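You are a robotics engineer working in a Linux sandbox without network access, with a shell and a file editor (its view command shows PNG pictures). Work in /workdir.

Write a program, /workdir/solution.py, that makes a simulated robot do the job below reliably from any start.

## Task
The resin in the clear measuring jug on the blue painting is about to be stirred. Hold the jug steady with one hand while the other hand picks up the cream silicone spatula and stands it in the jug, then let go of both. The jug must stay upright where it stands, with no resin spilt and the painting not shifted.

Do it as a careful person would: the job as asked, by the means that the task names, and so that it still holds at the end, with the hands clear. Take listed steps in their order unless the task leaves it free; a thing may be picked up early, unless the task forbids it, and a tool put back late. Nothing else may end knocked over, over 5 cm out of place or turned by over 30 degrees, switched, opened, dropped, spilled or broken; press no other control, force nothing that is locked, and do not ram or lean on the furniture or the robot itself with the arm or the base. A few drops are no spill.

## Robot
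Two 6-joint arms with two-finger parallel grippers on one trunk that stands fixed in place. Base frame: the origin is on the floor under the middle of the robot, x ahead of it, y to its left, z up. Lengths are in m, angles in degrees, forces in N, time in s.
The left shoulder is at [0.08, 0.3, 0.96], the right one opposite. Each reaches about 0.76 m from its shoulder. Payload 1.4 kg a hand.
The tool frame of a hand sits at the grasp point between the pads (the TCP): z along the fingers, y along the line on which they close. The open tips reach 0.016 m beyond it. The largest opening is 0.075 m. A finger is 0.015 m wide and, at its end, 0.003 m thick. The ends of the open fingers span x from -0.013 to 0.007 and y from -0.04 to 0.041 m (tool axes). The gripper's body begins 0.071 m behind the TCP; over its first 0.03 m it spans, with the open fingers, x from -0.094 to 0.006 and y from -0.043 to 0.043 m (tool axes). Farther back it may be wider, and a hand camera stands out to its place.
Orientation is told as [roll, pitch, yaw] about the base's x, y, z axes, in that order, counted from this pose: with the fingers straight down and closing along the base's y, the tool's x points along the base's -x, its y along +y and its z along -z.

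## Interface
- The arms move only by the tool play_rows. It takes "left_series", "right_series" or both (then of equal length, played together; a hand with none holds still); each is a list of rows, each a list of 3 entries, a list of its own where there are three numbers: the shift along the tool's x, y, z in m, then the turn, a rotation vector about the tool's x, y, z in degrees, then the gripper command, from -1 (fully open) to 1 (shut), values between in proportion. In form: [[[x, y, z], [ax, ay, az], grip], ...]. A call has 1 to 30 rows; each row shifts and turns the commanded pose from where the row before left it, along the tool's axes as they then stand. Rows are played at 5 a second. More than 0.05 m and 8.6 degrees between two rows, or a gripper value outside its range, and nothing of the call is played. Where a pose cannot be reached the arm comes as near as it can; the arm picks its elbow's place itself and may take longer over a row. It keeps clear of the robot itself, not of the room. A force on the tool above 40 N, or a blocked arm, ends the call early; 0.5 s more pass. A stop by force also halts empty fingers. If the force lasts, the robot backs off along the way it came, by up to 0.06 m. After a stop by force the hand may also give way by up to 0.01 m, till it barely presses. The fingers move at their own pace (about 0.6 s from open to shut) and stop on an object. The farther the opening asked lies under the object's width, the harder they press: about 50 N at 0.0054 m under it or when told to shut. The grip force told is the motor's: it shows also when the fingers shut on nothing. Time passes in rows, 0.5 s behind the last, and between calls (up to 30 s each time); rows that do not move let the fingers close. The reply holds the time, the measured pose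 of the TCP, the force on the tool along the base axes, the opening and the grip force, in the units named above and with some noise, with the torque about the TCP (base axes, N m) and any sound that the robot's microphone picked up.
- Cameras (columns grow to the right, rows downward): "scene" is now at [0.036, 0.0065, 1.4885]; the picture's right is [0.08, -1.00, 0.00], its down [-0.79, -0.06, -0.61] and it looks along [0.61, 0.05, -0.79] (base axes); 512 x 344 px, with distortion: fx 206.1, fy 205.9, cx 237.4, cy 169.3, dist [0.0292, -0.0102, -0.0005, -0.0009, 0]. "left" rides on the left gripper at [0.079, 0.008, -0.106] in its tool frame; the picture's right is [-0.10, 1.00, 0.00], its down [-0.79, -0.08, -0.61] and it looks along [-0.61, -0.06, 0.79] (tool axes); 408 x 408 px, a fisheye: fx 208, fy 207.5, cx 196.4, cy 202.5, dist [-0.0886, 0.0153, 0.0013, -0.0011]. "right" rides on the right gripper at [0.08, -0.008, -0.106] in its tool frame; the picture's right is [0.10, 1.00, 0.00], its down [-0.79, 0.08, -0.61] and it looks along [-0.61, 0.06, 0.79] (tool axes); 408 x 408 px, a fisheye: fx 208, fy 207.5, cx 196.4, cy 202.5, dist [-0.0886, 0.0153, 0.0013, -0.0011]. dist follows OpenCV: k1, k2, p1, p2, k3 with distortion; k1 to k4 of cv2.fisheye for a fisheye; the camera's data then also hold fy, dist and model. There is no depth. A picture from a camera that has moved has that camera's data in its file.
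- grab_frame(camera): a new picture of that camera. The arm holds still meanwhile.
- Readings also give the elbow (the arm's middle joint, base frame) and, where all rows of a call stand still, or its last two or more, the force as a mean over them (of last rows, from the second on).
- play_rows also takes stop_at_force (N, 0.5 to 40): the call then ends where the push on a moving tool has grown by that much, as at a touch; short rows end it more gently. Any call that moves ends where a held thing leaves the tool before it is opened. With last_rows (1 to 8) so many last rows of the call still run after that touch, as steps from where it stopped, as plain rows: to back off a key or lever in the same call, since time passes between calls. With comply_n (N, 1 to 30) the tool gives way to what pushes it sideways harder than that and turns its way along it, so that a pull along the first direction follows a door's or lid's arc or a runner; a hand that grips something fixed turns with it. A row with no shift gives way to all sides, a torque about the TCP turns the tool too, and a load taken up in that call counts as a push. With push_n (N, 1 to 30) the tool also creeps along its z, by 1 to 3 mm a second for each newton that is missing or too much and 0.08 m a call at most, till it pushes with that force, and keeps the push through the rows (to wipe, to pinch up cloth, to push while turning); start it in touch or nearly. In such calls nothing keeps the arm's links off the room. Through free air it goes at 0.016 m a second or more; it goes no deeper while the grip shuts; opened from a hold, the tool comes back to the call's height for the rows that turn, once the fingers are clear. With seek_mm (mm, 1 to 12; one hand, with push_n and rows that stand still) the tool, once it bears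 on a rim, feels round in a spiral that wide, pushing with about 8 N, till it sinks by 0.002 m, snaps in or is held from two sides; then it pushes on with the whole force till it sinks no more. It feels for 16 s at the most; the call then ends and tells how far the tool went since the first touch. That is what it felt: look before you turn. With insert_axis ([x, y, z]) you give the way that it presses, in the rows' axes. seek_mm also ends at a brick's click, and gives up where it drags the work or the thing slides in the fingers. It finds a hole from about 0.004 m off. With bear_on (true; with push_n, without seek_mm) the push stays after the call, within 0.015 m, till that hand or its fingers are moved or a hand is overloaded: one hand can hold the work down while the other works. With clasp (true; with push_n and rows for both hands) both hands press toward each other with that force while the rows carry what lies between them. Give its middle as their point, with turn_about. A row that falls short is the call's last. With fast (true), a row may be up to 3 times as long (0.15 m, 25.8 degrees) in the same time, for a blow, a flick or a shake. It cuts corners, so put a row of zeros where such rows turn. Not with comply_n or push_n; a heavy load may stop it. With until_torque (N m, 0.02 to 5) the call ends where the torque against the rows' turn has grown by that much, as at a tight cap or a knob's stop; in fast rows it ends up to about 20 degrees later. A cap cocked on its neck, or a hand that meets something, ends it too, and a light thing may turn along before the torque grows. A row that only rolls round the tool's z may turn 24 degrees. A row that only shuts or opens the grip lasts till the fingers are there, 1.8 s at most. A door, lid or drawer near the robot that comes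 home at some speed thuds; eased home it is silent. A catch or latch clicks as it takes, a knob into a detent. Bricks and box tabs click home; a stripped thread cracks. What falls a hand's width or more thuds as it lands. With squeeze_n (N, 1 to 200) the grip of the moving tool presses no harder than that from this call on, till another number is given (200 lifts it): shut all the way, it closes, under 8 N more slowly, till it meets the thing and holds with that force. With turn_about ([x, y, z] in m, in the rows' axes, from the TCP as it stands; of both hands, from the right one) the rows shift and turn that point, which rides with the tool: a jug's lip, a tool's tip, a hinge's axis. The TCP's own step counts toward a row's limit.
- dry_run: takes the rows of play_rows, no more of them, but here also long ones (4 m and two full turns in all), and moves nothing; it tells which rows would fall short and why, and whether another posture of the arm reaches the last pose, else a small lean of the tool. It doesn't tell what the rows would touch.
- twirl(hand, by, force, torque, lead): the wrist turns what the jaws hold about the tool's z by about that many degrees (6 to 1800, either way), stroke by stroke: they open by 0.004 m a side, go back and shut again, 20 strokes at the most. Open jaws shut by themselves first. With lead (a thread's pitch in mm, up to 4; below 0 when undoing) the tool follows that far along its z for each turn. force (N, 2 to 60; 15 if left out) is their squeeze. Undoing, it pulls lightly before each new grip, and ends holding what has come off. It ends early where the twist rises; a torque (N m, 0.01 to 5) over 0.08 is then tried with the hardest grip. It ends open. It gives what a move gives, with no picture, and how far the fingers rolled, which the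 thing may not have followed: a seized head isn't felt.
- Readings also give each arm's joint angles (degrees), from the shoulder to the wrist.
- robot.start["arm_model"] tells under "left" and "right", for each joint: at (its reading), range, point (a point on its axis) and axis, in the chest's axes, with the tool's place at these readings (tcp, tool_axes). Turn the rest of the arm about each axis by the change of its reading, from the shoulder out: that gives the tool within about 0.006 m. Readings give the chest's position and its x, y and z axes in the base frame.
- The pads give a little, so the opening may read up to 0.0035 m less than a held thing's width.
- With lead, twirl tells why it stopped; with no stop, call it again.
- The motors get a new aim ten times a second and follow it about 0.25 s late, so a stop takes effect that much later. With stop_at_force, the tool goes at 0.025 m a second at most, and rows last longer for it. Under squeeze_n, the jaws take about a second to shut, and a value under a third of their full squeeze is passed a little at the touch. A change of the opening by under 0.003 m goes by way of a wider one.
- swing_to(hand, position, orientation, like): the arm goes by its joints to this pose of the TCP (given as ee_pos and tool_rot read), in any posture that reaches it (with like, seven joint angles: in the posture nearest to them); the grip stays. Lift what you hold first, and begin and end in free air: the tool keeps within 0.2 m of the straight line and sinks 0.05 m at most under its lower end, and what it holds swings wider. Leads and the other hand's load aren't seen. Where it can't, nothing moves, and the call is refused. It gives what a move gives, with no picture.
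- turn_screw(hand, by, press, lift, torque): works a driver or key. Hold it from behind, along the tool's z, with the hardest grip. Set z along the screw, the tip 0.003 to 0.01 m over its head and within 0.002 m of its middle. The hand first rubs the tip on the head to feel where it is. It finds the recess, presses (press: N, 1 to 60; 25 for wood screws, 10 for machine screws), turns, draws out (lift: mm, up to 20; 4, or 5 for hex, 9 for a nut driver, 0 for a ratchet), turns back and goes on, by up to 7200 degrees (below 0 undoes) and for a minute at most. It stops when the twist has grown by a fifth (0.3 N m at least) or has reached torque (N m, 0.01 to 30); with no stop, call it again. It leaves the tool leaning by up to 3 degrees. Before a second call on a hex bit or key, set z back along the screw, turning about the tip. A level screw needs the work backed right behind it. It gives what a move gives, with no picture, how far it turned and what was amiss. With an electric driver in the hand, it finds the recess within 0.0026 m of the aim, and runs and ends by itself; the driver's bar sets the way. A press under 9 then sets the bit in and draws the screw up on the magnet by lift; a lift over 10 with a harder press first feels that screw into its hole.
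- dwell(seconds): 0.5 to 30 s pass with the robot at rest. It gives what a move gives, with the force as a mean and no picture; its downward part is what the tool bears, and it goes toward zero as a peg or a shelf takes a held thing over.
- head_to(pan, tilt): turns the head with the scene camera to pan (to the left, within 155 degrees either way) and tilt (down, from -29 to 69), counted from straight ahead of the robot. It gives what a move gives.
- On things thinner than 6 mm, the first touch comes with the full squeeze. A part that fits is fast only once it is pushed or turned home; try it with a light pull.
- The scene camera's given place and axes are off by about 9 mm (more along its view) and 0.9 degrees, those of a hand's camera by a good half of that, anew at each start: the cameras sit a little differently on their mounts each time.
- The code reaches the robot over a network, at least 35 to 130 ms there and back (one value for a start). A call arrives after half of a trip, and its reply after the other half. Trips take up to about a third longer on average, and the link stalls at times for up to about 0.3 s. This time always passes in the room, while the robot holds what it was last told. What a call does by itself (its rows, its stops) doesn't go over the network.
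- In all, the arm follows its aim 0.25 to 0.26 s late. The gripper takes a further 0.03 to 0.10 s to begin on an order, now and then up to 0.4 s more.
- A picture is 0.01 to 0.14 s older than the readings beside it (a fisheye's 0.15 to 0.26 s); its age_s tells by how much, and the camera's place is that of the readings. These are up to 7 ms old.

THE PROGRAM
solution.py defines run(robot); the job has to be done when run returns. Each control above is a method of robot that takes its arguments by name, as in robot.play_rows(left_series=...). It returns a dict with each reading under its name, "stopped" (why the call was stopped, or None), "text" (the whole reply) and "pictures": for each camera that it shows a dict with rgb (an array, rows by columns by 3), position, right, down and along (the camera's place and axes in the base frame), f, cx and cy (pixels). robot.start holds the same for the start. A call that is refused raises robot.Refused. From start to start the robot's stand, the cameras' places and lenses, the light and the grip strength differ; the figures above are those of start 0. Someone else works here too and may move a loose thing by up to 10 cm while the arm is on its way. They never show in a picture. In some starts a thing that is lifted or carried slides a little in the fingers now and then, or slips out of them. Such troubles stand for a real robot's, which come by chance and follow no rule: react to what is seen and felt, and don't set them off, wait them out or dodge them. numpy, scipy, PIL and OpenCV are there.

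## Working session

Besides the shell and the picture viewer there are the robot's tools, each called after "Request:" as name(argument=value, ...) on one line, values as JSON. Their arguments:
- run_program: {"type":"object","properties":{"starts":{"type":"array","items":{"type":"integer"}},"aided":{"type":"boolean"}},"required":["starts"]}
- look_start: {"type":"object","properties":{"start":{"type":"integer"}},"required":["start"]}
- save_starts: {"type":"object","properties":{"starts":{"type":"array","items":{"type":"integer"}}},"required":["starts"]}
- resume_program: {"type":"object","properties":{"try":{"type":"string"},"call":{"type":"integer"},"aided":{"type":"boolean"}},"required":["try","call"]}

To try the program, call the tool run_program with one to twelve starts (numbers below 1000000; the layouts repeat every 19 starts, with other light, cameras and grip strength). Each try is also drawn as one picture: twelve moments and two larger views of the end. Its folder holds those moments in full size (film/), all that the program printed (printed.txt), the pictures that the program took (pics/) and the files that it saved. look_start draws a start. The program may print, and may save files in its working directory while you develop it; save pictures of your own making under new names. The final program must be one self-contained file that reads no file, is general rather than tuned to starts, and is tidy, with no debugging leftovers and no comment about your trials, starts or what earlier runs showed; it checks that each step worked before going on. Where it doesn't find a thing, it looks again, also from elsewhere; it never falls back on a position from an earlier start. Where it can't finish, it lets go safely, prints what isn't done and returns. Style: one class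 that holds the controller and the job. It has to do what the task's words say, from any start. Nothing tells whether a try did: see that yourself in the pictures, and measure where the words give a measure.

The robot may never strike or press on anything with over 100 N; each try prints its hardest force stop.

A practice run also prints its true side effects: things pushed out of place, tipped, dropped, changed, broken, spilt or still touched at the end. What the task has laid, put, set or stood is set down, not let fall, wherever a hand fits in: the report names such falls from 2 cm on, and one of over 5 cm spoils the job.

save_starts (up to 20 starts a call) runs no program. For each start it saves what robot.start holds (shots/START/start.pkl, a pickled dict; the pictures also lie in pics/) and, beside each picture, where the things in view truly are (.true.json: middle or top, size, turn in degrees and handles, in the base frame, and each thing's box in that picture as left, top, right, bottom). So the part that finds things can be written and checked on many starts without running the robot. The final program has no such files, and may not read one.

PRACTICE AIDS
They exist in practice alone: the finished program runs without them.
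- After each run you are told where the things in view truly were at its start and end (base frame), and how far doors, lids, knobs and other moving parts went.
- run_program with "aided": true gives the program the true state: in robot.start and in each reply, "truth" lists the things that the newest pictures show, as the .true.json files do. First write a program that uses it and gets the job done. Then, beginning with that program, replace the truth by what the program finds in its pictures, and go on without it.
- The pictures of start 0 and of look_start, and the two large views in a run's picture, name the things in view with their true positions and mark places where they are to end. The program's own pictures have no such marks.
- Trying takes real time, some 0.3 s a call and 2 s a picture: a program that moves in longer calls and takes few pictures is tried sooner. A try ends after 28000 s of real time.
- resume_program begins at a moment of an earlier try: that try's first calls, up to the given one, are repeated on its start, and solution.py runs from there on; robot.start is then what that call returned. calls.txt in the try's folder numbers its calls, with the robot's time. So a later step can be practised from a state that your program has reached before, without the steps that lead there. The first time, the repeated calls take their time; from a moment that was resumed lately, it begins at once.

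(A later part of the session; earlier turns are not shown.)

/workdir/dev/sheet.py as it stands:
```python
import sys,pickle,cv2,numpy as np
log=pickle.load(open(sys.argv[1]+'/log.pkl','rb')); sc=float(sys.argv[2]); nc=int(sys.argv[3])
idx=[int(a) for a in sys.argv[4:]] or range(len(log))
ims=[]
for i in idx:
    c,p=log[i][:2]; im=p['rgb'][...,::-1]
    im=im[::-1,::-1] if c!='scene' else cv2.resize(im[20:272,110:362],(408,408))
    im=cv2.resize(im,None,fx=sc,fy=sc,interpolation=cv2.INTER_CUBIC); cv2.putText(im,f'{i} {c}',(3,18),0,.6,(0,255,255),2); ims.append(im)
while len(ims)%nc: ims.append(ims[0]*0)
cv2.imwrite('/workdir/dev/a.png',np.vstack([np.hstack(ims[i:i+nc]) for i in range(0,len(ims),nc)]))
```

Request:
run_program(starts=[101,202,303,404,505,606,707,808,909,1010,1111,1212])

```text
start 101: the program ran to its end; ended at 102 s after 77 calls; force stops 0; side effects: none; picture: runs/012_start101/film.png
truly, at the start (base frame, m): measuring jug middle [0.591, -0.059, 1.009], turned -89.0 degrees; silicone spatula middle [0.518, 0.2, 0.942], turned -90.0 degrees; jug top [0.591, -0.076, 0.942], turned -89.0 degrees; stand cup middle [0.499, -0.273, 0.89], turned -70.0 degrees; stand cup middle [0.502, 0.239, 0.89], turned -50.0 degrees; notched spreader middle [0.521, -0.446, 0.861], turned -98.0 degrees; stoneware spatula pot middle [0.58, 0.52, 0.923], turned -90.0 degrees; second drawer middle [0.59, 0.432, 0.72], slid to 0.0 (shut 0.0, open 0.36); mixing cup middle [0.5, -0.6, 0.906], turned -90.0 degrees; fourth drawer middle [0.588, -0.45, 0.719], slid to 0.0 (shut 0.0, open 0.36); pour painting middle [0.602, 0.004, 0.929], turned -88.0 degrees; third drawer middle [0.588, 0.012, 0.719], slid to 0.0 (shut 0.0, open 0.36)
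truly, at the end (base frame, m): measuring jug middle [0.589, -0.061, 1.009], turned -88.0 degrees; silicone spatula middle [0.561, -0.055, 1.058], turned -32.0 degrees; jug top [0.59, -0.078, 0.942], turned -88.0 degrees; stand cup middle [0.499, -0.273, 0.89], turned -70.0 degrees; stand cup middle [0.502, 0.239, 0.89], turned -50.0 degrees; notched spreader middle [0.521, -0.446, 0.861], turned -98.0 degrees; stoneware spatula pot middle [0.58, 0.52, 0.923], turned -90.0 degrees; mixing cup middle [0.5, -0.6, 0.906], turned -90.0 degrees; pour painting middle [0.602, 0.003, 0.929], turned -89.0 degrees
truly, parts that move: second drawer slides from 0 (shut) to 360 (open) mm: 0 at the start, 0 to 0 on the way, 0 at the end; fourth drawer slides from 0 (shut) to 360 (open) mm: 0 at the start, 0 to 0 on the way, 0 at the end; third drawer slides from 0 (shut) to 360 (open) mm: 0 at the start, 0 to 0 on the way, 0 at the end

start 202: the program ran to its end; ended at 97 s after 77 calls; force stops 0; side effects: none; picture: runs/012_start202/film.png
truly, at the start (base frame, m): measuring jug middle [0.591, -0.109, 1.009], turned -89.0 degrees; silicone spatula middle [0.518, 0.15, 0.942], turned -90.0 degrees; jug top [0.591, -0.126, 0.942], turned -89.0 degrees; stand cup middle [0.499, -0.323, 0.89], turned -70.0 degrees; stand cup middle [0.502, 0.189, 0.89], turned -50.0 degrees; notched spreader middle [0.521, -0.496, 0.861], turned -98.0 degrees; stoneware spatula pot middle [0.58, 0.47, 0.923], turned -90.0 degrees; second drawer middle [0.59, 0.382, 0.72], slid to 0.0 (shut 0.0, open 0.36); fourth drawer middle [0.588, -0.5, 0.719], slid to 0.0 (shut 0.0, open 0.36); pour painting middle [0.602, -0.046, 0.929], turned -88.0 degrees; mixing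 cup middle [0.5, -0.65, 0.906], turned -90.0 degrees; third drawer middle [0.588, -0.038, 0.719], slid to 0.0 (shut 0.0, open 0.36); spirit level middle [0.65, 0.575, 0.886], turned 2.0 degrees
truly, at the end (base frame, m): measuring jug middle [0.591, -0.11, 1.009], turned -89.0 degrees; silicone spatula middle [0.559, -0.102, 1.061], turned -38.0 degrees; jug top [0.591, -0.127, 0.942], turned -89.0 degrees; stand cup middle [0.499, -0.323, 0.89], turned -70.0 degrees; stand cup middle [0.502, 0.189, 0.89], turned -50.0 degrees; stoneware spatula pot middle [0.58, 0.47, 0.923], turned -90.0 degrees; notched spreader middle [0.521, -0.496, 0.861], turned -98.0 degrees; pour painting middle [0.602, -0.046, 0.929], turned -88.0 degrees; mixing cup middle [0.5, -0.65, 0.906], turned -90.0 degrees
truly, parts that move: second drawer slides from 0 (shut) to 360 (open) mm: 0 at the start, 0 to 0 on the way, 0 at the end; fourth drawer slides from 0 (shut) to 360 (open) mm: 0 at the start, 0 to 0 on the way, 0 at the end; third drawer slides from 0 (shut) to 360 (open) mm: 0 at the start, 0 to 0 on the way, 0 at the end

start 303: the program ran to its end; ended at 98 s after 75 calls; force stops 0; side effects: none; picture: runs/012_start303/film.png
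truly, at the start (base frame, m): measuring jug middle [0.591, -0.109, 1.009], turned -89.0 degrees; silicone spatula middle [0.518, 0.15, 0.942], turned -90.0 degrees; jug top [0.591, -0.126, 0.942], turned -89.0 degrees; stand cup middle [0.499, -0.323, 0.89], turned -70.0 degrees; stand cup middle [0.502, 0.189, 0.89], turned -50.0 degrees; notched spreader middle [0.521, -0.496, 0.861], turned -98.0 degrees; stoneware spatula pot middle [0.58, 0.47, 0.923], turned -90.0 degrees; second drawer middle [0.59, 0.382, 0.72], slid to 0.0 (shut 0.0, open 0.36); fourth drawer middle [0.588, -0.5, 0.719], slid to 0.0 (shut 0.0, open 0.36); pour painting middle [0.602, -0.046, 0.929], turned -88.0 degrees; mixing cup middle [0.5, -0.65, 0.906], turned -90.0 degrees; third drawer middle [0.588, -0.038, 0.719], slid to 0.0 (shut 0.0, open 0.36); spirit level middle [0.65, 0.575, 0.886], turned 2.0 degrees
truly, at the end (base frame, m): measuring jug middle [0.588, -0.111, 1.009], turned -87.0 degrees; silicone spatula middle [0.557, -0.104, 1.061], turned -37.0 degrees; jug top [0.589, -0.129, 0.942], turned -87.0 degrees; stand cup middle [0.499, -0.323, 0.89], turned -70.0 degrees; stand cup middle [0.502, 0.189, 0.89], turned -50.0 degrees; notched spreader middle [0.521, -0.496, 0.861], turned -98.0 degrees; stoneware spatula pot middle [0.58, 0.47, 0.923], turned -90.0 degrees; pour painting middle [0.602, -0.046, 0.929], turned -88.0 degrees; mixing cup middle [0.5, -0.65, 0.906], turned -90.0 degrees
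truly, parts that move: second drawer slides from 0 (shut) to 360 (open) mm: 0 at the start, 0 to 0 on the way, 0 at the end; fourth drawer slides from 0 (shut) to 360 (open) mm: 0 at the start, 0 to 0 on the way, 0 at the end; third drawer slides from 0 (shut) to 360 (open) mm: 0 at the start, 0 to 0 on the way, 0 at the end

start 404: the program ran to its end; ended at 92 s after 73 calls; force stops 0; side effects: none; picture: runs/012_start404/film.png
truly, at the start (base frame, m): measuring jug middle [0.591, -0.109, 1.009], turned -89.0 degrees; silicone spatula middle [0.518, 0.15, 0.942], turned -90.0 degrees; jug top [0.591, -0.126, 0.942], turned -89.0 degrees; stand cup middle [0.499, -0.323, 0.89], turned -70.0 degrees; stand cup middle [0.502, 0.189, 0.89], turned -50.0 degrees; notched spreader middle [0.521, -0.496, 0.861], turned -98.0 degrees; stoneware spatula pot middle [0.58, 0.47, 0.923], turned -90.0 degrees; second drawer middle [0.59, 0.382, 0.72], slid to 0.0 (shut 0.0, open 0.36); fourth drawer middle [0.588, -0.5, 0.719], slid to 0.0 (shut 0.0, open 0.36); pour painting middle [0.602, -0.046, 0.929], turned -88.0 degrees; mixing cup middle [0.5, -0.65, 0.906], turned -90.0 degrees; third drawer middle [0.588, -0.038, 0.719], slid to 0.0 (shut 0.0, open 0.36); spirit level middle [0.65, 0.575, 0.886], turned 2.0 degrees
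truly, at the end (base frame, m): measuring jug middle [0.596, -0.105, 1.009], turned -94.0 degrees; silicone spatula middle [0.562, -0.103, 1.059], turned -38.0 degrees; jug top [0.595, -0.123, 0.942], turned -94.0 degrees; stand cup middle [0.499, -0.323, 0.89], turned -70.0 degrees; stand cup middle [0.502, 0.189, 0.89], turned -50.0 degrees; notched spreader middle [0.521, -0.496, 0.861], turned -98.0 degrees; stoneware spatula pot middle [0.58, 0.47, 0.923], turned -90.0 degrees; pour painting middle [0.603, -0.046, 0.929], turned -89.0 degrees; mixing cup middle [0.5, -0.65, 0.906], turned -90.0 degrees
truly, parts that move: second drawer slides from 0 (shut) to 360 (open) mm: 0 at the start, 0 to 0 on the way, 0 at the end; fourth drawer slides from 0 (shut) to 360 (open) mm: 0 at the start, 0 to 0 on the way, 0 at the end; third drawer slides from 0 (shut) to 360 (open) mm: 0 at the start, 0 to 0 on the way, 0 at the end

start 505: the program ran to its end; ended at 98 s after 78 calls; force stops 0; side effects: none; picture: runs/012_start505/film.png
truly, at the start (base frame, m): measuring jug middle [0.591, -0.109, 1.009], turned -89.0 degrees; silicone spatula middle [0.518, 0.15, 0.942], turned -90.0 degrees; jug top [0.591, -0.126, 0.942], turned -89.0 degrees; stand cup middle [0.499, -0.323, 0.89], turned -70.0 degrees; stand cup middle [0.502, 0.189, 0.89], turned -50.0 degrees; notched spreader middle [0.521, -0.496, 0.861], turned -98.0 degrees; stoneware spatula pot middle [0.58, 0.47, 0.923], turned -90.0 degrees; second drawer middle [0.59, 0.382, 0.72], slid to 0.0 (shut 0.0, open 0.36); fourth drawer middle [0.588, -0.5, 0.719], slid to 0.0 (shut 0.0, open 0.36); pour painting middle [0.602, -0.046, 0.929], turned -88.0 degrees; mixing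 cup middle [0.5, -0.65, 0.906], turned -90.0 degrees; third drawer middle [0.588, -0.038, 0.719], slid to 0.0 (shut 0.0, open 0.36); spirit level middle [0.65, 0.575, 0.886], turned 2.0 degrees
truly, at the end (base frame, m): measuring jug middle [0.591, -0.109, 1.009], turned -90.0 degrees; silicone spatula middle [0.56, -0.103, 1.06], turned -34.0 degrees; jug top [0.591, -0.127, 0.942], turned -90.0 degrees; stand cup middle [0.499, -0.323, 0.89], turned -70.0 degrees; stand cup middle [0.502, 0.189, 0.89], turned -50.0 degrees; stoneware spatula pot middle [0.58, 0.47, 0.923], turned -90.0 degrees; notched spreader middle [0.521, -0.496, 0.861], turned -98.0 degrees; pour painting middle [0.602, -0.046, 0.929], turned -89.0 degrees; mixing cup middle [0.5, -0.65, 0.906], turned -90.0 degrees
truly, parts that move: second drawer slides from 0 (shut) to 360 (open) mm: 0 at the start, 0 to 0 on the way, 0 at the end; fourth drawer slides from 0 (shut) to 360 (open) mm: 0 at the start, 0 to 0 on the way, 0 at the end; third drawer slides from 0 (shut) to 360 (open) mm: 0 at the start, 0 to 0 on the way, 0 at the end

start 606: the program ran to its end; ended at 91 s after 72 calls; force stops 0; side effects: none; picture: runs/012_start606/film.png
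truly, at the start (base frame, m): measuring jug middle [0.591, -0.109, 1.009], turned -89.0 degrees; silicone spatula middle [0.518, 0.15, 0.942], turned -90.0 degrees; jug top [0.591, -0.126, 0.942], turned -89.0 degrees; stand cup middle [0.499, -0.323, 0.89], turned -70.0 degrees; stand cup middle [0.502, 0.189, 0.89], turned -50.0 degrees; notched spreader middle [0.521, -0.496, 0.861], turned -98.0 degrees; stoneware spatula pot middle [0.58, 0.47, 0.923], turned -90.0 degrees; second drawer middle [0.59, 0.382, 0.72], slid to 0.0 (shut 0.0, open 0.36); fourth drawer middle [0.588, -0.5, 0.719], slid to 0.0 (shut 0.0, open 0.36); pour painting middle [0.602, -0.046, 0.929], turned -88.0 degrees; mixing cup middle [0.5, -0.65, 0.906], turned -90.0 degrees; third drawer middle [0.588, -0.038, 0.719], slid to 0.0 (shut 0.0, open 0.36); spirit level middle [0.65, 0.575, 0.886], turned 2.0 degrees
truly, at the end (base frame, m): measuring jug middle [0.598, -0.106, 1.009], turned -94.0 degrees; silicone spatula middle [0.565, -0.102, 1.059], turned -38.0 degrees; jug top [0.597, -0.124, 0.942], turned -94.0 degrees; stand cup middle [0.499, -0.323, 0.89], turned -70.0 degrees; stand cup middle [0.502, 0.189, 0.89], turned -50.0 degrees; stoneware spatula pot middle [0.58, 0.47, 0.923], turned -90.0 degrees; notched spreader middle [0.521, -0.496, 0.861], turned -98.0 degrees; pour painting middle [0.603, -0.046, 0.929], turned -89.0 degrees; mixing cup middle [0.5, -0.65, 0.906], turned -90.0 degrees
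truly, parts that move: second drawer slides from 0 (shut) to 360 (open) mm: 0 at the start, 0 to 0 on the way, 0 at the end; fourth drawer slides from 0 (shut) to 360 (open) mm: 0 at the start, 0 to 0 on the way, 0 at the end; third drawer slides from 0 (shut) to 360 (open) mm: 0 at the start, 0 to 0 on the way, 0 at the end

start 707: the program ran to its end; ended at 94 s after 72 calls; force stops 0; side effects: none; picture: runs/012_start707/film.png
truly, at the start (base frame, m): measuring jug middle [0.641, -0.109, 1.009], turned -89.0 degrees; silicone spatula middle [0.568, 0.15, 0.942], turned -90.0 degrees; jug top [0.641, -0.126, 0.942], turned -89.0 degrees; stand cup middle [0.549, -0.323, 0.89], turned -70.0 degrees; notched spreader middle [0.571, -0.496, 0.861], turned -98.0 degrees; stand cup middle [0.552, 0.189, 0.89], turned -50.0 degrees; fourth drawer middle [0.638, -0.5, 0.719], slid to 0.0 (shut 0.0, open 0.36); pour painting middle [0.652, -0.046, 0.929], turned -88.0 degrees; stoneware spatula pot middle [0.63, 0.47, 0.923], turned -90.0 degrees; mixing cup middle [0.55, -0.65, 0.906], turned -90.0 degrees; second drawer middle [0.64, 0.382, 0.72], slid to 0.0 (shut 0.0, open 0.36); third drawer middle [0.638, -0.038, 0.719], slid to 0.0 (shut 0.0, open 0.36); mixing cup middle [0.805, -0.427, 0.906], turned -90.0 degrees; mixing cup middle [0.77, -0.55, 0.906], turned -90.0 degrees
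truly, at the end (base frame, m): measuring jug middle [0.641, -0.11, 1.009], turned -89.0 degrees; silicone spatula middle [0.61, -0.102, 1.06], turned -32.0 degrees; jug top [0.641, -0.127, 0.942], turned -89.0 degrees; stand cup middle [0.549, -0.323, 0.89], turned -70.0 degrees; stand cup middle [0.552, 0.189, 0.89], turned -50.0 degrees; stoneware spatula pot middle [0.63, 0.47, 0.923], turned -90.0 degrees; notched spreader middle [0.571, -0.496, 0.861], turned -98.0 degrees; pour painting middle [0.653, -0.046, 0.929], turned -89.0 degrees
truly, parts that move: fourth drawer slides from 0 (shut) to 360 (open) mm: 0 at the start, 0 to 0 on the way, 0 at the end; second drawer slides from 0 (shut) to 360 (open) mm: 0 at the start, 0 to 0 on the way, 0 at the end; third drawer slides from 0 (shut) to 360 (open) mm: 0 at the start, 0 to 0 on the way, 0 at the end

start 808: the program ran to its end; ended at 96 s after 76 calls; force stops 0; side effects: none; picture: runs/012_start808/film.png
truly, at the start (base frame, m): measuring jug middle [0.591, -0.109, 1.009], turned -89.0 degrees; silicone spatula middle [0.518, 0.15, 0.942], turned -90.0 degrees; jug top [0.591, -0.126, 0.942], turned -89.0 degrees; stand cup middle [0.499, -0.323, 0.89], turned -70.0 degrees; stand cup middle [0.502, 0.189, 0.89], turned -50.0 degrees; notched spreader middle [0.521, -0.496, 0.861], turned -98.0 degrees; stoneware spatula pot middle [0.58, 0.47, 0.923], turned -90.0 degrees; second drawer middle [0.59, 0.382, 0.72], slid to 0.0 (shut 0.0, open 0.36); fourth drawer middle [0.588, -0.5, 0.719], slid to 0.0 (shut 0.0, open 0.36); pour painting middle [0.602, -0.046, 0.929], turned -88.0 degrees; mixing cup middle [0.5, -0.65, 0.906], turned -90.0 degrees; third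 drawer middle [0.588, -0.038, 0.719], slid to 0.0 (shut 0.0, open 0.36); spirit level middle [0.65, 0.575, 0.886], turned 2.0 degrees
truly, at the end (base frame, m): measuring jug middle [0.595, -0.107, 1.009], turned -92.0 degrees; silicone spatula middle [0.567, -0.097, 1.059], turned -36.0 degrees; jug top [0.594, -0.125, 0.942], turned -92.0 degrees; stand cup middle [0.5, -0.323, 0.89], turned -70.0 degrees; stand cup middle [0.502, 0.189, 0.89], turned -50.0 degrees; notched spreader middle [0.521, -0.496, 0.861], turned -98.0 degrees; stoneware spatula pot middle [0.58, 0.47, 0.923], turned -90.0 degrees; pour painting middle [0.603, -0.046, 0.929], turned -88.0 degrees; mixing cup middle [0.5, -0.65, 0.906], turned -90.0 degrees
truly, parts that move: second drawer slides from 0 (shut) to 360 (open) mm: 0 at the start, 0 to 0 on the way, 0 at the end; fourth drawer slides from 0 (shut) to 360 (open) mm: 0 at the start, 0 to 0 on the way, 0 at the end; third drawer slides from 0 (shut) to 360 (open) mm: 0 at the start, 0 to 0 on the way, 0 at the end

start 909: the program ran to its end; ended at 100 s after 84 calls; force stops 0; side effects: none; picture: runs/012_start909/film.png
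truly, at the start (base frame, m): measuring jug middle [0.591, -0.109, 1.009], turned -89.0 degrees; silicone spatula middle [0.518, 0.15, 0.942], turned -90.0 degrees; jug top [0.591, -0.126, 0.942], turned -89.0 degrees; stand cup middle [0.499, -0.323, 0.89], turned -70.0 degrees; stand cup middle [0.502, 0.189, 0.89], turned -50.0 degrees; notched spreader middle [0.521, -0.496, 0.861], turned -98.0 degrees; stoneware spatula pot middle [0.58, 0.47, 0.923], turned -90.0 degrees; second drawer middle [0.59, 0.382, 0.72], slid to 0.0 (shut 0.0, open 0.36); fourth drawer middle [0.588, -0.5, 0.719], slid to 0.0 (shut 0.0, open 0.36); pour painting middle [0.602, -0.046, 0.929], turned -88.0 degrees; mixing cup middle [0.5, -0.65, 0.906], turned -90.0 degrees; third drawer middle [0.588, -0.038, 0.719], slid to 0.0 (shut 0.0, open 0.36); spirit level middle [0.65, 0.575, 0.886], turned 2.0 degrees
truly, at the end (base frame, m): measuring jug middle [0.591, -0.109, 1.009], turned -89.0 degrees; silicone spatula middle [0.518, 0.15, 0.942], turned -90.0 degrees; jug top [0.591, -0.126, 0.942], turned -89.0 degrees; stand cup middle [0.499, -0.323, 0.89], turned -70.0 degrees; stand cup middle [0.502, 0.189, 0.89], turned -50.0 degrees; stoneware spatula pot middle [0.58, 0.47, 0.923], turned -90.0 degrees; notched spreader middle [0.521, -0.496, 0.861], turned -98.0 degrees; pour painting middle [0.602, -0.046, 0.929], turned -88.0 degrees; mixing cup middle [0.5, -0.65, 0.906], turned -90.0 degrees
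truly, parts that move: second drawer slides from 0 (shut) to 360 (open) mm: 0 at the start, 0 to 0 on the way, 0 at the end; fourth drawer slides from 0 (shut) to 360 (open) mm: 0 at the start, 0 to 0 on the way, 0 at the end; third drawer slides from 0 (shut) to 360 (open) mm: 0 at the start, 0 to 0 on the way, 0 at the end
Trying again: the jug is not where it was.
Trying again: the jug is not where it was.
Trying again: the jug is not where it was.
Not done: the jug is not where it was.

start 1010: the program ran to its end; ended at 95 s after 74 calls; force stops 0; side effects: none; picture: runs/012_start1010/film.png
truly, at the start (base frame, m): measuring jug middle [0.591, -0.059, 1.009], turned -89.0 degrees; silicone spatula middle [0.518, 0.2, 0.942], turned -90.0 degrees; jug top [0.591, -0.076, 0.942], turned -89.0 degrees; stand cup middle [0.499, -0.273, 0.89], turned -70.0 degrees; stand cup middle [0.502, 0.239, 0.89], turned -50.0 degrees; notched spreader middle [0.521, -0.446, 0.861], turned -98.0 degrees; stoneware spatula pot middle [0.58, 0.52, 0.923], turned -90.0 degrees; second drawer middle [0.59, 0.432, 0.72], slid to 0.0 (shut 0.0, open 0.36); mixing cup middle [0.5, -0.6, 0.906], turned -90.0 degrees; fourth drawer middle [0.588, -0.45, 0.719], slid to 0.0 (shut 0.0, open 0.36); pour painting middle [0.602, 0.004, 0.929], turned -88.0 degrees; third drawer middle [0.588, 0.012, 0.719], slid to 0.0 (shut 0.0, open 0.36)
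truly, at the end (base frame, m): measuring jug middle [0.585, -0.061, 1.009], turned -84.0 degrees; silicone spatula middle [0.556, -0.056, 1.059], turned -31.0 degrees; jug top [0.587, -0.079, 0.942], turned -84.0 degrees; stand cup middle [0.502, 0.239, 0.89], turned -50.0 degrees; stand cup middle [0.499, -0.273, 0.89], turned -70.0 degrees; notched spreader middle [0.521, -0.446, 0.861], turned -98.0 degrees; stoneware spatula pot middle [0.58, 0.52, 0.923], turned -90.0 degrees; mixing cup middle [0.5, -0.6, 0.906], turned -90.0 degrees; pour painting middle [0.602, 0.004, 0.929], turned -88.0 degrees
truly, parts that move: second drawer slides from 0 (shut) to 360 (open) mm: 0 at the start, 0 to 0 on the way, 0 at the end; fourth drawer slides from 0 (shut) to 360 (open) mm: 0 at the start, 0 to 0 on the way, 0 at the end; third drawer slides from 0 (shut) to 360 (open) mm: 0 at the start, 0 to 0 on the way, 0 at the end

start 1111: the program ran to its end; ended at 97 s after 75 calls; force stops 0; side effects: none; picture: runs/012_start1111/film.png
truly, at the start (base frame, m): measuring jug middle [0.591, -0.109, 1.009], turned -89.0 degrees; silicone spatula middle [0.518, 0.15, 0.942], turned -90.0 degrees; jug top [0.591, -0.126, 0.942], turned -89.0 degrees; stand cup middle [0.499, -0.323, 0.89], turned -70.0 degrees; stand cup middle [0.502, 0.189, 0.89], turned -50.0 degrees; notched spreader middle [0.521, -0.496, 0.861], turned -98.0 degrees; stoneware spatula pot middle [0.58, 0.47, 0.923], turned -90.0 degrees; second drawer middle [0.59, 0.382, 0.72], slid to 0.0 (shut 0.0, open 0.36); fourth drawer middle [0.588, -0.5, 0.719], slid to 0.0 (shut 0.0, open 0.36); pour painting middle [0.602, -0.046, 0.929], turned -88.0 degrees; mixing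 cup middle [0.5, -0.65, 0.906], turned -90.0 degrees; third drawer middle [0.588, -0.038, 0.719], slid to 0.0 (shut 0.0, open 0.36); spirit level middle [0.65, 0.575, 0.886], turned 2.0 degrees
truly, at the end (base frame, m): measuring jug middle [0.594, -0.109, 1.009], turned -91.0 degrees; silicone spatula middle [0.566, -0.102, 1.058], turned -37.0 degrees; jug top [0.594, -0.127, 0.942], turned -91.0 degrees; stand cup middle [0.499, -0.323, 0.89], turned -70.0 degrees; stand cup middle [0.502, 0.189, 0.89], turned -50.0 degrees; stoneware spatula pot middle [0.58, 0.47, 0.923], turned -90.0 degrees; notched spreader middle [0.521, -0.496, 0.861], turned -98.0 degrees; pour painting middle [0.603, -0.046, 0.929], turned -88.0 degrees; mixing cup middle [0.5, -0.65, 0.906], turned -90.0 degrees
truly, parts that move: second drawer slides from 0 (shut) to 360 (open) mm: 0 at the start, 0 to 0 on the way, 0 at the end; fourth drawer slides from 0 (shut) to 360 (open) mm: 0 at the start, 0 to 0 on the way, 0 at the end; third drawer slides from 0 (shut) to 360 (open) mm: 0 at the start, 0 to 0 on the way, 0 at the end

start 1212: the program ran to its end; ended at 97 s after 74 calls; force stops 0; side effects: none; picture: runs/012_start1212/film.png
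truly, at the start (base frame, m): measuring jug middle [0.591, -0.109, 1.009], turned -89.0 degrees; silicone spatula middle [0.518, 0.15, 0.942], turned -90.0 degrees; jug top [0.591, -0.126, 0.942], turned -89.0 degrees; stand cup middle [0.499, -0.323, 0.89], turned -70.0 degrees; stand cup middle [0.502, 0.189, 0.89], turned -50.0 degrees; notched spreader middle [0.521, -0.496, 0.861], turned -98.0 degrees; stoneware spatula pot middle [0.58, 0.47, 0.923], turned -90.0 degrees; second drawer middle [0.59, 0.382, 0.72], slid to 0.0 (shut 0.0, open 0.36); fourth drawer middle [0.588, -0.5, 0.719], slid to 0.0 (shut 0.0, open 0.36); pour painting middle [0.602, -0.046, 0.929], turned -88.0 degrees; mixing cup middle [0.5, -0.65, 0.906], turned -90.0 degrees; third drawer middle [0.588, -0.038, 0.719], slid to 0.0 (shut 0.0, open 0.36); spirit level middle [0.65, 0.575, 0.886], turned 2.0 degrees
truly, at the end (base frame, m): measuring jug middle [0.595, -0.106, 1.009], turned -93.0 degrees; silicone spatula middle [0.565, -0.099, 1.06], turned -37.0 degrees; jug top [0.594, -0.124, 0.942], turned -93.0 degrees; stand cup middle [0.499, -0.323, 0.89], turned -70.0 degrees; stand cup middle [0.502, 0.189, 0.89], turned -50.0 degrees; stoneware spatula pot middle [0.58, 0.47, 0.923], turned -90.0 degrees; notched spreader middle [0.521, -0.496, 0.861], turned -98.0 degrees; pour painting middle [0.603, -0.046, 0.929], turned -88.0 degrees; mixing cup middle [0.5, -0.65, 0.906], turned -90.0 degrees
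truly, parts that move: second drawer slides from 0 (shut) to 360 (open) mm: 0 at the start, 0 to 0 on the way, 0 at the end; fourth drawer slides from 0 (shut) to 360 (open) mm: 0 at the start, 0 to 0 on the way, 0 at the end; third drawer slides from 0 (shut) to 360 (open) mm: 0 at the start, 0 to 0 on the way, 0 at the end
```

```bash
cd /workdir && cat > solution.py <<'E'
import sys; sys.path.insert(0,'/workdir/dev')
from harness import run
E
ls runs/012_start909/pics | head -30 | tr '\n' ' '
```

```text
000_left.json 000_left.png 000_right.json 000_right.png 000_scene.json 000_scene.png 007_scene.json 007_scene.png 008_scene.json 008_scene.png 009_scene.json 009_scene.png 010_scene.json 010_scene.png 013_right.json 013_right.png 016_right.json 016_right.png 017_scene.json 017_scene.png 020_right.json 020_right.png 021_scene.json 021_scene.png 024_right.json 024_right.png 032_scene.json 032_scene.png 035_right.json 035_right.png 
```

Request:
run_program(starts=[909], aided=true)

```text
start 909: the program ran to its end; ended at 125 s after 98 calls; force stops 0; side effects: none; picture: runs/013_start909/film.png
truly, at the start (base frame, m): measuring jug middle [0.591, -0.109, 1.009], turned -89.0 degrees; silicone spatula middle [0.518, 0.15, 0.942], turned -90.0 degrees; jug top [0.591, -0.126, 0.942], turned -89.0 degrees; stand cup middle [0.499, -0.323, 0.89], turned -70.0 degrees; stand cup middle [0.502, 0.189, 0.89], turned -50.0 degrees; notched spreader middle [0.521, -0.496, 0.861], turned -98.0 degrees; stoneware spatula pot middle [0.58, 0.47, 0.923], turned -90.0 degrees; second drawer middle [0.59, 0.382, 0.72], slid to 0.0 (shut 0.0, open 0.36); fourth drawer middle [0.588, -0.5, 0.719], slid to 0.0 (shut 0.0, open 0.36); pour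 painting middle [0.602, -0.046, 0.929], turned -88.0 degrees; mixing cup middle [0.5, -0.65, 0.906], turned -90.0 degrees; third drawer middle [0.588, -0.038, 0.719], slid to 0.0 (shut 0.0, open 0.36); spirit level middle [0.65, 0.575, 0.886], turned 2.0 degrees
truly, at the end (base frame, m): measuring jug middle [0.598, -0.104, 1.009], turned -96.0 degrees; silicone spatula middle [0.564, -0.101, 1.059], turned -40.0 degrees; jug top [0.596, -0.122, 0.942], turned -96.0 degrees; stand cup middle [0.499, -0.323, 0.89], turned -70.0 degrees; stand cup middle [0.502, 0.189, 0.89], turned -50.0 degrees; stoneware spatula pot middle [0.58, 0.47, 0.923], turned -90.0 degrees; notched spreader middle [0.521, -0.496, 0.861], turned -98.0 degrees; pour painting middle [0.603, -0.046, 0.929], turned -89.0 degrees; mixing cup middle [0.5, -0.65, 0.906], turned -90.0 degrees
truly, parts that move: second drawer slides from 0 (shut) to 360 (open) mm: 0 at the start, 0 to 0 on the way, 0 at the end; fourth drawer slides from 0 (shut) to 360 (open) mm: 0 at the start, 0 to 0 on the way, 0 at the end; third drawer slides from 0 (shut) to 360 (open) mm: 0 at the start, 0 to 0 on the way, 0 at the end
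Trying again: the jug is not where it was.
```

```bash
cd /workdir && grep -v -E "go |swing |jaws " runs/013_start909/detail.txt | cut -c1-170 | head -40; python3 dev/sheet.py runs/013_start909 1.1 3 0 4 5 6 7 8
```

```text
   0.0 fit #-1 d [-1.8 -2.6 -0.4] sup [96.9]
   4.2 fit #-1 d [-4.3  1.9  2.3] sup [99.]
   9.5 fit #0 d [ 0.6 -1.9 -1.  -0.4 -0.3  0.4] sup [91.8]
   9.5 search_jug [ 582.8 -129.7  953.1] 90
   9.5 fit #2 d [-1.4  1.4  0.1] sup [100.]
   9.5 search_spatula [382.5 149.4 957.1] 0.0575
   9.5 search_jug [ 582.8 -129.7  953.1] 90
  15.2 fit #4 d [-16.3  -1.8  23.5  -1.1  -0.   -0.5] sup [92.7]
  15.2 fit #4 d [ 1.5 -4.4 -6.5  0.3 -0.6  0.2 -2.6 -0.3] sup [87.2 86.4]
  15.2 sight_jug [ 580.2 -130.   953.1] e [-14.8  -6.2  16.9  -0.8  -0.6  -0.3] truth [0.591, -0.109, 1.009] yaw -89.0 tilt 0
  15.2 plan_pinch -50 22
  17.9 fit #5 d [ 6.9  7.4 -2.6  0.2  0.8  0.3 -0.2 -0.3] sup [84.4 70.3]
  17.9 sight_jug [ 580.  -130.3  953.1] e [-7.9  1.2 14.4 -0.6  0.2 -0. ] truth [0.591, -0.109, 1.009] yaw -89.0 tilt 0
  17.9 search_jug [ 582.8 -129.7  953.1] 90
  21.5 fit #7 d [-0.7 -0.1  1.1 -0.4 -0.  -0.6  0.1 -0. ] sup [77.6 61.3]
  21.5 sight_jug [ 580.1 -130.3  953.1] e [-8.6  1.1 15.5 -1.   0.2 -0.6] truth [0.591, -0.109, 1.009] yaw -89.0 tilt 0
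  21.5 search_jug [ 582.8 -129.7  953.1] 90
  24.9 fit #9 d [-1.8 -2.2 -1.2  0.1 -0.5 -0.1 -0.   0.1] sup [57.5 47.4]
  24.9 sight_jug [ 580.  -130.2  953.1] e [-10.4  -1.1  14.3  -0.9  -0.3  -0.7] truth [0.591, -0.109, 1.009] yaw -89.0 tilt 0
  31.7 fit #10 d [-2.1 -0.6  4.3 -0.3  0.8 -0.2 -0.3  0.1] sup [62.2 43.9]
  31.7 sight_jug RAISED the jug is not where it was
  41.4 search_jug [ 582.7 -125.7  953.1] 87
  45.6 fit #12 d [-6.5  0.1  9.1 -0.4  0.3  0. ] sup [87.3]
  45.6 fit #12 d [ 2.  -5.1 -6.3  0.4 -0.5  0.3 -0.7 -2.1] sup [86.8 88.6]
  45.6 sight_jug [ 582.  -127.8  953.1] e [-14.9  -6.1  17.1  -0.9  -0.6  -0.4] truth [0.594, -0.106, 1.009] yaw -93.0 tilt 0
  45.6 plan_pinch -50 22
  48.2 fit #13 d [ 5.8  5.3 -2.5  0.2  0.9  0.2 -0.3 -0.2] sup [84.2 66.7]
  48.2 sight_jug [ 581.8 -128.   953.1] e [-9.1 -0.8 14.5 -0.7  0.3 -0.2] truth [0.594, -0.106, 1.009] yaw -93.0 tilt 0
  48.2 search_jug [ 582.7 -125.7  953.1] 87
  51.8 fit #15 d [-0.5 -1.   0.8 -0.2 -0.2 -0.4  0.   0. ] sup [77.3 62.9]
  51.8 sight_jug [ 581.8 -127.9  953.1] e [-9.6 -1.8 15.3 -0.9  0.1 -0.6] truth [0.594, -0.106, 1.009] yaw -93.0 tilt 0
  51.8 search_jug [ 582.7 -125.7  953.1] 87
  55.2 fit #17 d [-0.5  0.4 -1.2  0.  -0.3 -0.1 -0.1  0. ] sup [60.3 53.6]
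  55.2 sight_jug [ 581.7 -127.9  953.1] e [-10.1  -1.3  14.2  -0.9  -0.2  -0.7] truth [0.594, -0.106, 1.009] yaw -93.0 tilt 0
  59.7 fit #18 d [-2.6  0.7  4.7 -0.3  0.9 -0.2  0.2 -0.1] sup [57.5 52.6]
  59.7 sight_jug [ 581.9 -128.1  953.1] e [-12.7  -0.6  18.8  -1.2   0.7  -0.9] truth [0.597, -0.104, 1.008] yaw -95.0 tilt 0
  59.7 fit #19 d [-1.8  1.4  0.1] sup [100.]
  59.7 search_spatula [382.1 149.4 957.1] 0.0545
  64.5 fit #20 d [-14.1   9.1   1.9  -1.    2.5   0.6  -3.1   4.4  -0.8] sup [74.7 91.4]
  64.5 sight_spatula [379.  153.8 957.1] -0.7 e [-14.1   9.1   1.9  -1.    2.5   0.6] truth [0.518, 0.15, 0.942] yaw -90.0 tilt 90
```

View /workdir/dev/a.png

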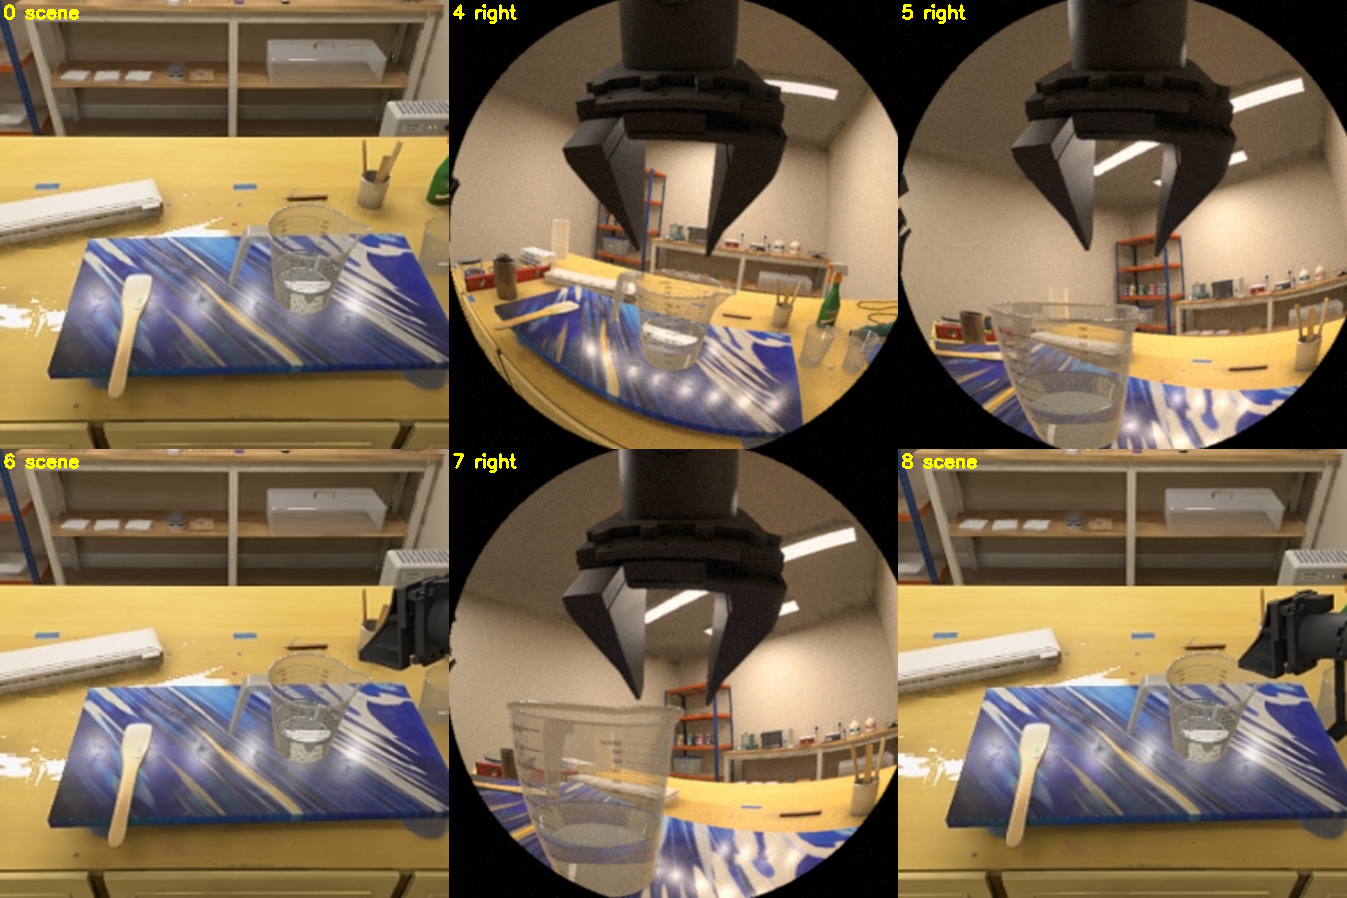

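```bash
cd /workdir && for s in 20 23 14; do grep -A9 "jaws left 0 ->" runs/011_start$s/detail.txt | cut -c1-130; done
python3 - <<'E'
import glob,re,numpy as np
rows={}
for f in sorted(glob.glob('/workdir/runs/011_*/detail.txt')):
    L=open(f).read().split('\n'); n={}
    for i,l in enumerate(L):
        for k in('sight_jug','sight_spatula'):
            if k in l:
                n[k]=n.get(k,0)+1
                sup=[float(x) for x in re.search(r'sup \[(.*)\]',L[i-1]).group(1).split()]
                d=[float(x) for x in re.search(r'd \[(.*?)\]',L[i-1]).group(1).split()]
                rows.setdefault((k,n[k]),[]).append(sup+d[:6])
np.set_printoptions(precision=1,suppress=True,linewidth=200)
for k,v in rows.items(): v=np.array(v); print(k,'min',v[:,:2].min(0),'mean',v.mean(0),'sd',v[:,2:].std(0))
E
```

```text
  53.2 jaws left 0 -> 0.0076 39.9
  54.5 go left [467.1 151.5 986.5] err [ -2.7   0.3 -14.8] m 17 F [-0.7 -0.9 -3.3] w 0.0074 
  56.8 swing left [ 467.1  151.5 1136.5] err [-2.3  0.  -0.8] m 17 F [ 2.8 -0.2 -0.8] w 0.0074 
  61.4 swing left [ 423.8   33.4 1296.7] err [-5.6  2.8  0.6] m 74 F [-1.4  2.  -3.5] w 0.0074 
  64.5 go left [ 524.6  -40.4 1304. ] err [  4.5  -3.7 -10.1] m 21 F [ 4.2 -3.7  2.8] w 0.0074 
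  64.5 fit #19 d [23.4 -5.2  2.7  3.6  1.8  7.9] sup [98.1 82.9]
  64.5 track_spatula tip [ 25.3 129.6] lean 27 truth [0.574, -0.079, 1.182] yaw -37.0 tilt 28
  65.9 go left [ 525.1  -44.1 1311.4] err [-0.4  1.5  0.7] m 44 F [ 1.  -0.9 -0.3] w 0.0074 
  69.0 go left [ 546.3  -59.7 1257.8] err [ 1.4  0.2 -0.7] m 47 F [-0.7  0.7  0.6] w 0.0074 
  69.0 fit #21 d [-2.   1.6 -1.   3.2 -0.7 -0.3] sup [93.3 76.2]
  53.2 jaws left 0 -> 0.0073 42.4
  54.6 go left [464.1 150.5 966.9] err [ -4.3   1.4 -13.6] m 17 F [-2.1 -0.2 -2.2] w 0.0073 
  57.0 swing left [ 464.1  150.5 1116.9] err [-1.5  0.5 -0.3] m 17 F [-0.1  0.3 -3.5] w 0.0073 
  61.7 swing left [ 426.1   33.  1277.2] err [-6.5  0.1 -2.6] m 73 F [-1.4  2.5 -3.1] w 0.0072 
  64.9 go left [ 527.   -40.5 1284.4] err [ 3.7 -2.9 -5.4] m 25 F [ 6.  -4.2  3.3] w 0.0072 
  64.9 fit #19 d [20.8  5.4 -0.1  1.7  0.1  0.5] sup [83.8 51.5]
  64.9 fit #19 d [ 33.2   0.9  -3.8   2.   -2.2 -16.5] sup [85.7 54.9]
  64.9 track_spatula tip [  4.5 141.2] lean 37 truth [0.579, -0.082, 1.194] yaw -36.0 tilt 36
  67.7 go left [ 520.2  -30.4 1292.8] err [-0.5  1.1  1.2] m 39 F [ 5.4 -4.4  5.2] w 0.0072 
  70.9 go left [ 547.8  -50.5 1245. ] err [ 1.4 -2.4 -2.1] m 11 F [ 2.4 -1.5  1.2] w 0.0072 
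  53.2 jaws left 0 -> 0.0076 42.4
  54.7 go left [405.4 155.4 973.2] err [-1.9 -0.1 -6.1] m 12 F [-0.1 -0.6 -3.4] w 0.0076 
  57.4 swing left [ 405.4  155.4 1123.2] err [-5.4 -0.  -3.4] m 12 F [ 1.3  0.4 -2.3] w 0.0076 
  62.0 swing left [ 374.4   46.5 1283.6] err [-1.9  0.1 -1.5] m 68 F [-0.8  2.2 -3.2] w 0.0076 
  65.3 go left [ 471.7  -31.8 1290.8] err [-1.   0.4  2.9] m 53 F [ 0.4 -0.7  1.7] w 0.0076 
  65.3 fit #19 d [-15.6  -1.1 -13.1   3.7  -3.9  -2.3] sup [97.1 65.7]
  65.3 track_spatula tip [ 16.7 199. ] lean 39 truth [0.52, -0.074, 1.235] yaw -39.0 tilt 39
  68.3 go left [ 498.8  -40.  1267.2] err [-0.4 -1.3  2.4] m 29 F [-4.4  2.4 -5. ] w 0.0076 
  71.3 go left [ 517.1  -54.8 1211.6] err [ 0.6 -0.4 -3.1] m 43 F [-2.7  1.7 -1.1] w 0.0076 
  71.3 fit #21 d [ 7.5  0.1 -2.5 -0.7 -1.1 -0.1] sup [95.2 81.9]
('sight_jug', 1) min [73.8 86.4] mean [84.3 90.6  1.8 -4.4 -5.6  0.4 -0.5  0.2] sd [0.5 1.1 1.4 0.1 0.2 0.1]
('sight_jug', 2) min [73.8 63.1] mean [83.1 80.5  4.8  3.9 -0.8 -0.   0.2 -0.2] sd [3.1 4.3 2.5 1.  1.2 0.7]
('sight_jug', 3) min [57.7 51.7] mean [73.8 71.2  0.2 -0.8 -1.1 -0.  -0.4 -0.1] sd [0.5 1.9 2.7 0.3 0.6 0.4]
('sight_jug', 4) min [33.3 53.4] mean [52.5 63.1 -1.1 -0.3  1.  -0.3  0.3 -0.2] sd [0.6 1.9 1.8 0.2 0.6 0.2]
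('sight_jug', 5) min [32.8 52.4] mean [49.6 64.9 -1.2  1.1  0.3 -0.1 -0.2 -0.2] sd [1.3 1.7 1.9 0.3 0.5 0.4]
('sight_spatula', 1) min [67.  86.7] mean [72.4 93.5 -3.4  4.7 -8.2 -0.1 -0.4 -0.2] sd [9.7 4.9 8.5 1.7 2.9 1.7]
('sight_spatula', 2) min [29.6 86.3] mean [42.2 90.4 -0.6  0.7  1.7 -0.1 -0.   0.2] sd [6.8 3.9 4.8 1.4 1.2 1.9]
('sight_spatula', 3) min [22.7 86.1] mean [34.4 89.5  0.7 -0.  -0.6  0.2  0.1  0. ] sd [0.8 3.7 1.6 0.4 0.1 0.2]
('sight_jug', 6) min [33.3 54. ] mean [49.4 63.6 -0.4 -0.1  0.3 -0.1  0.  -0.2] sd [0.3 0.3 0.9 0.2 0.2 0.3]
```

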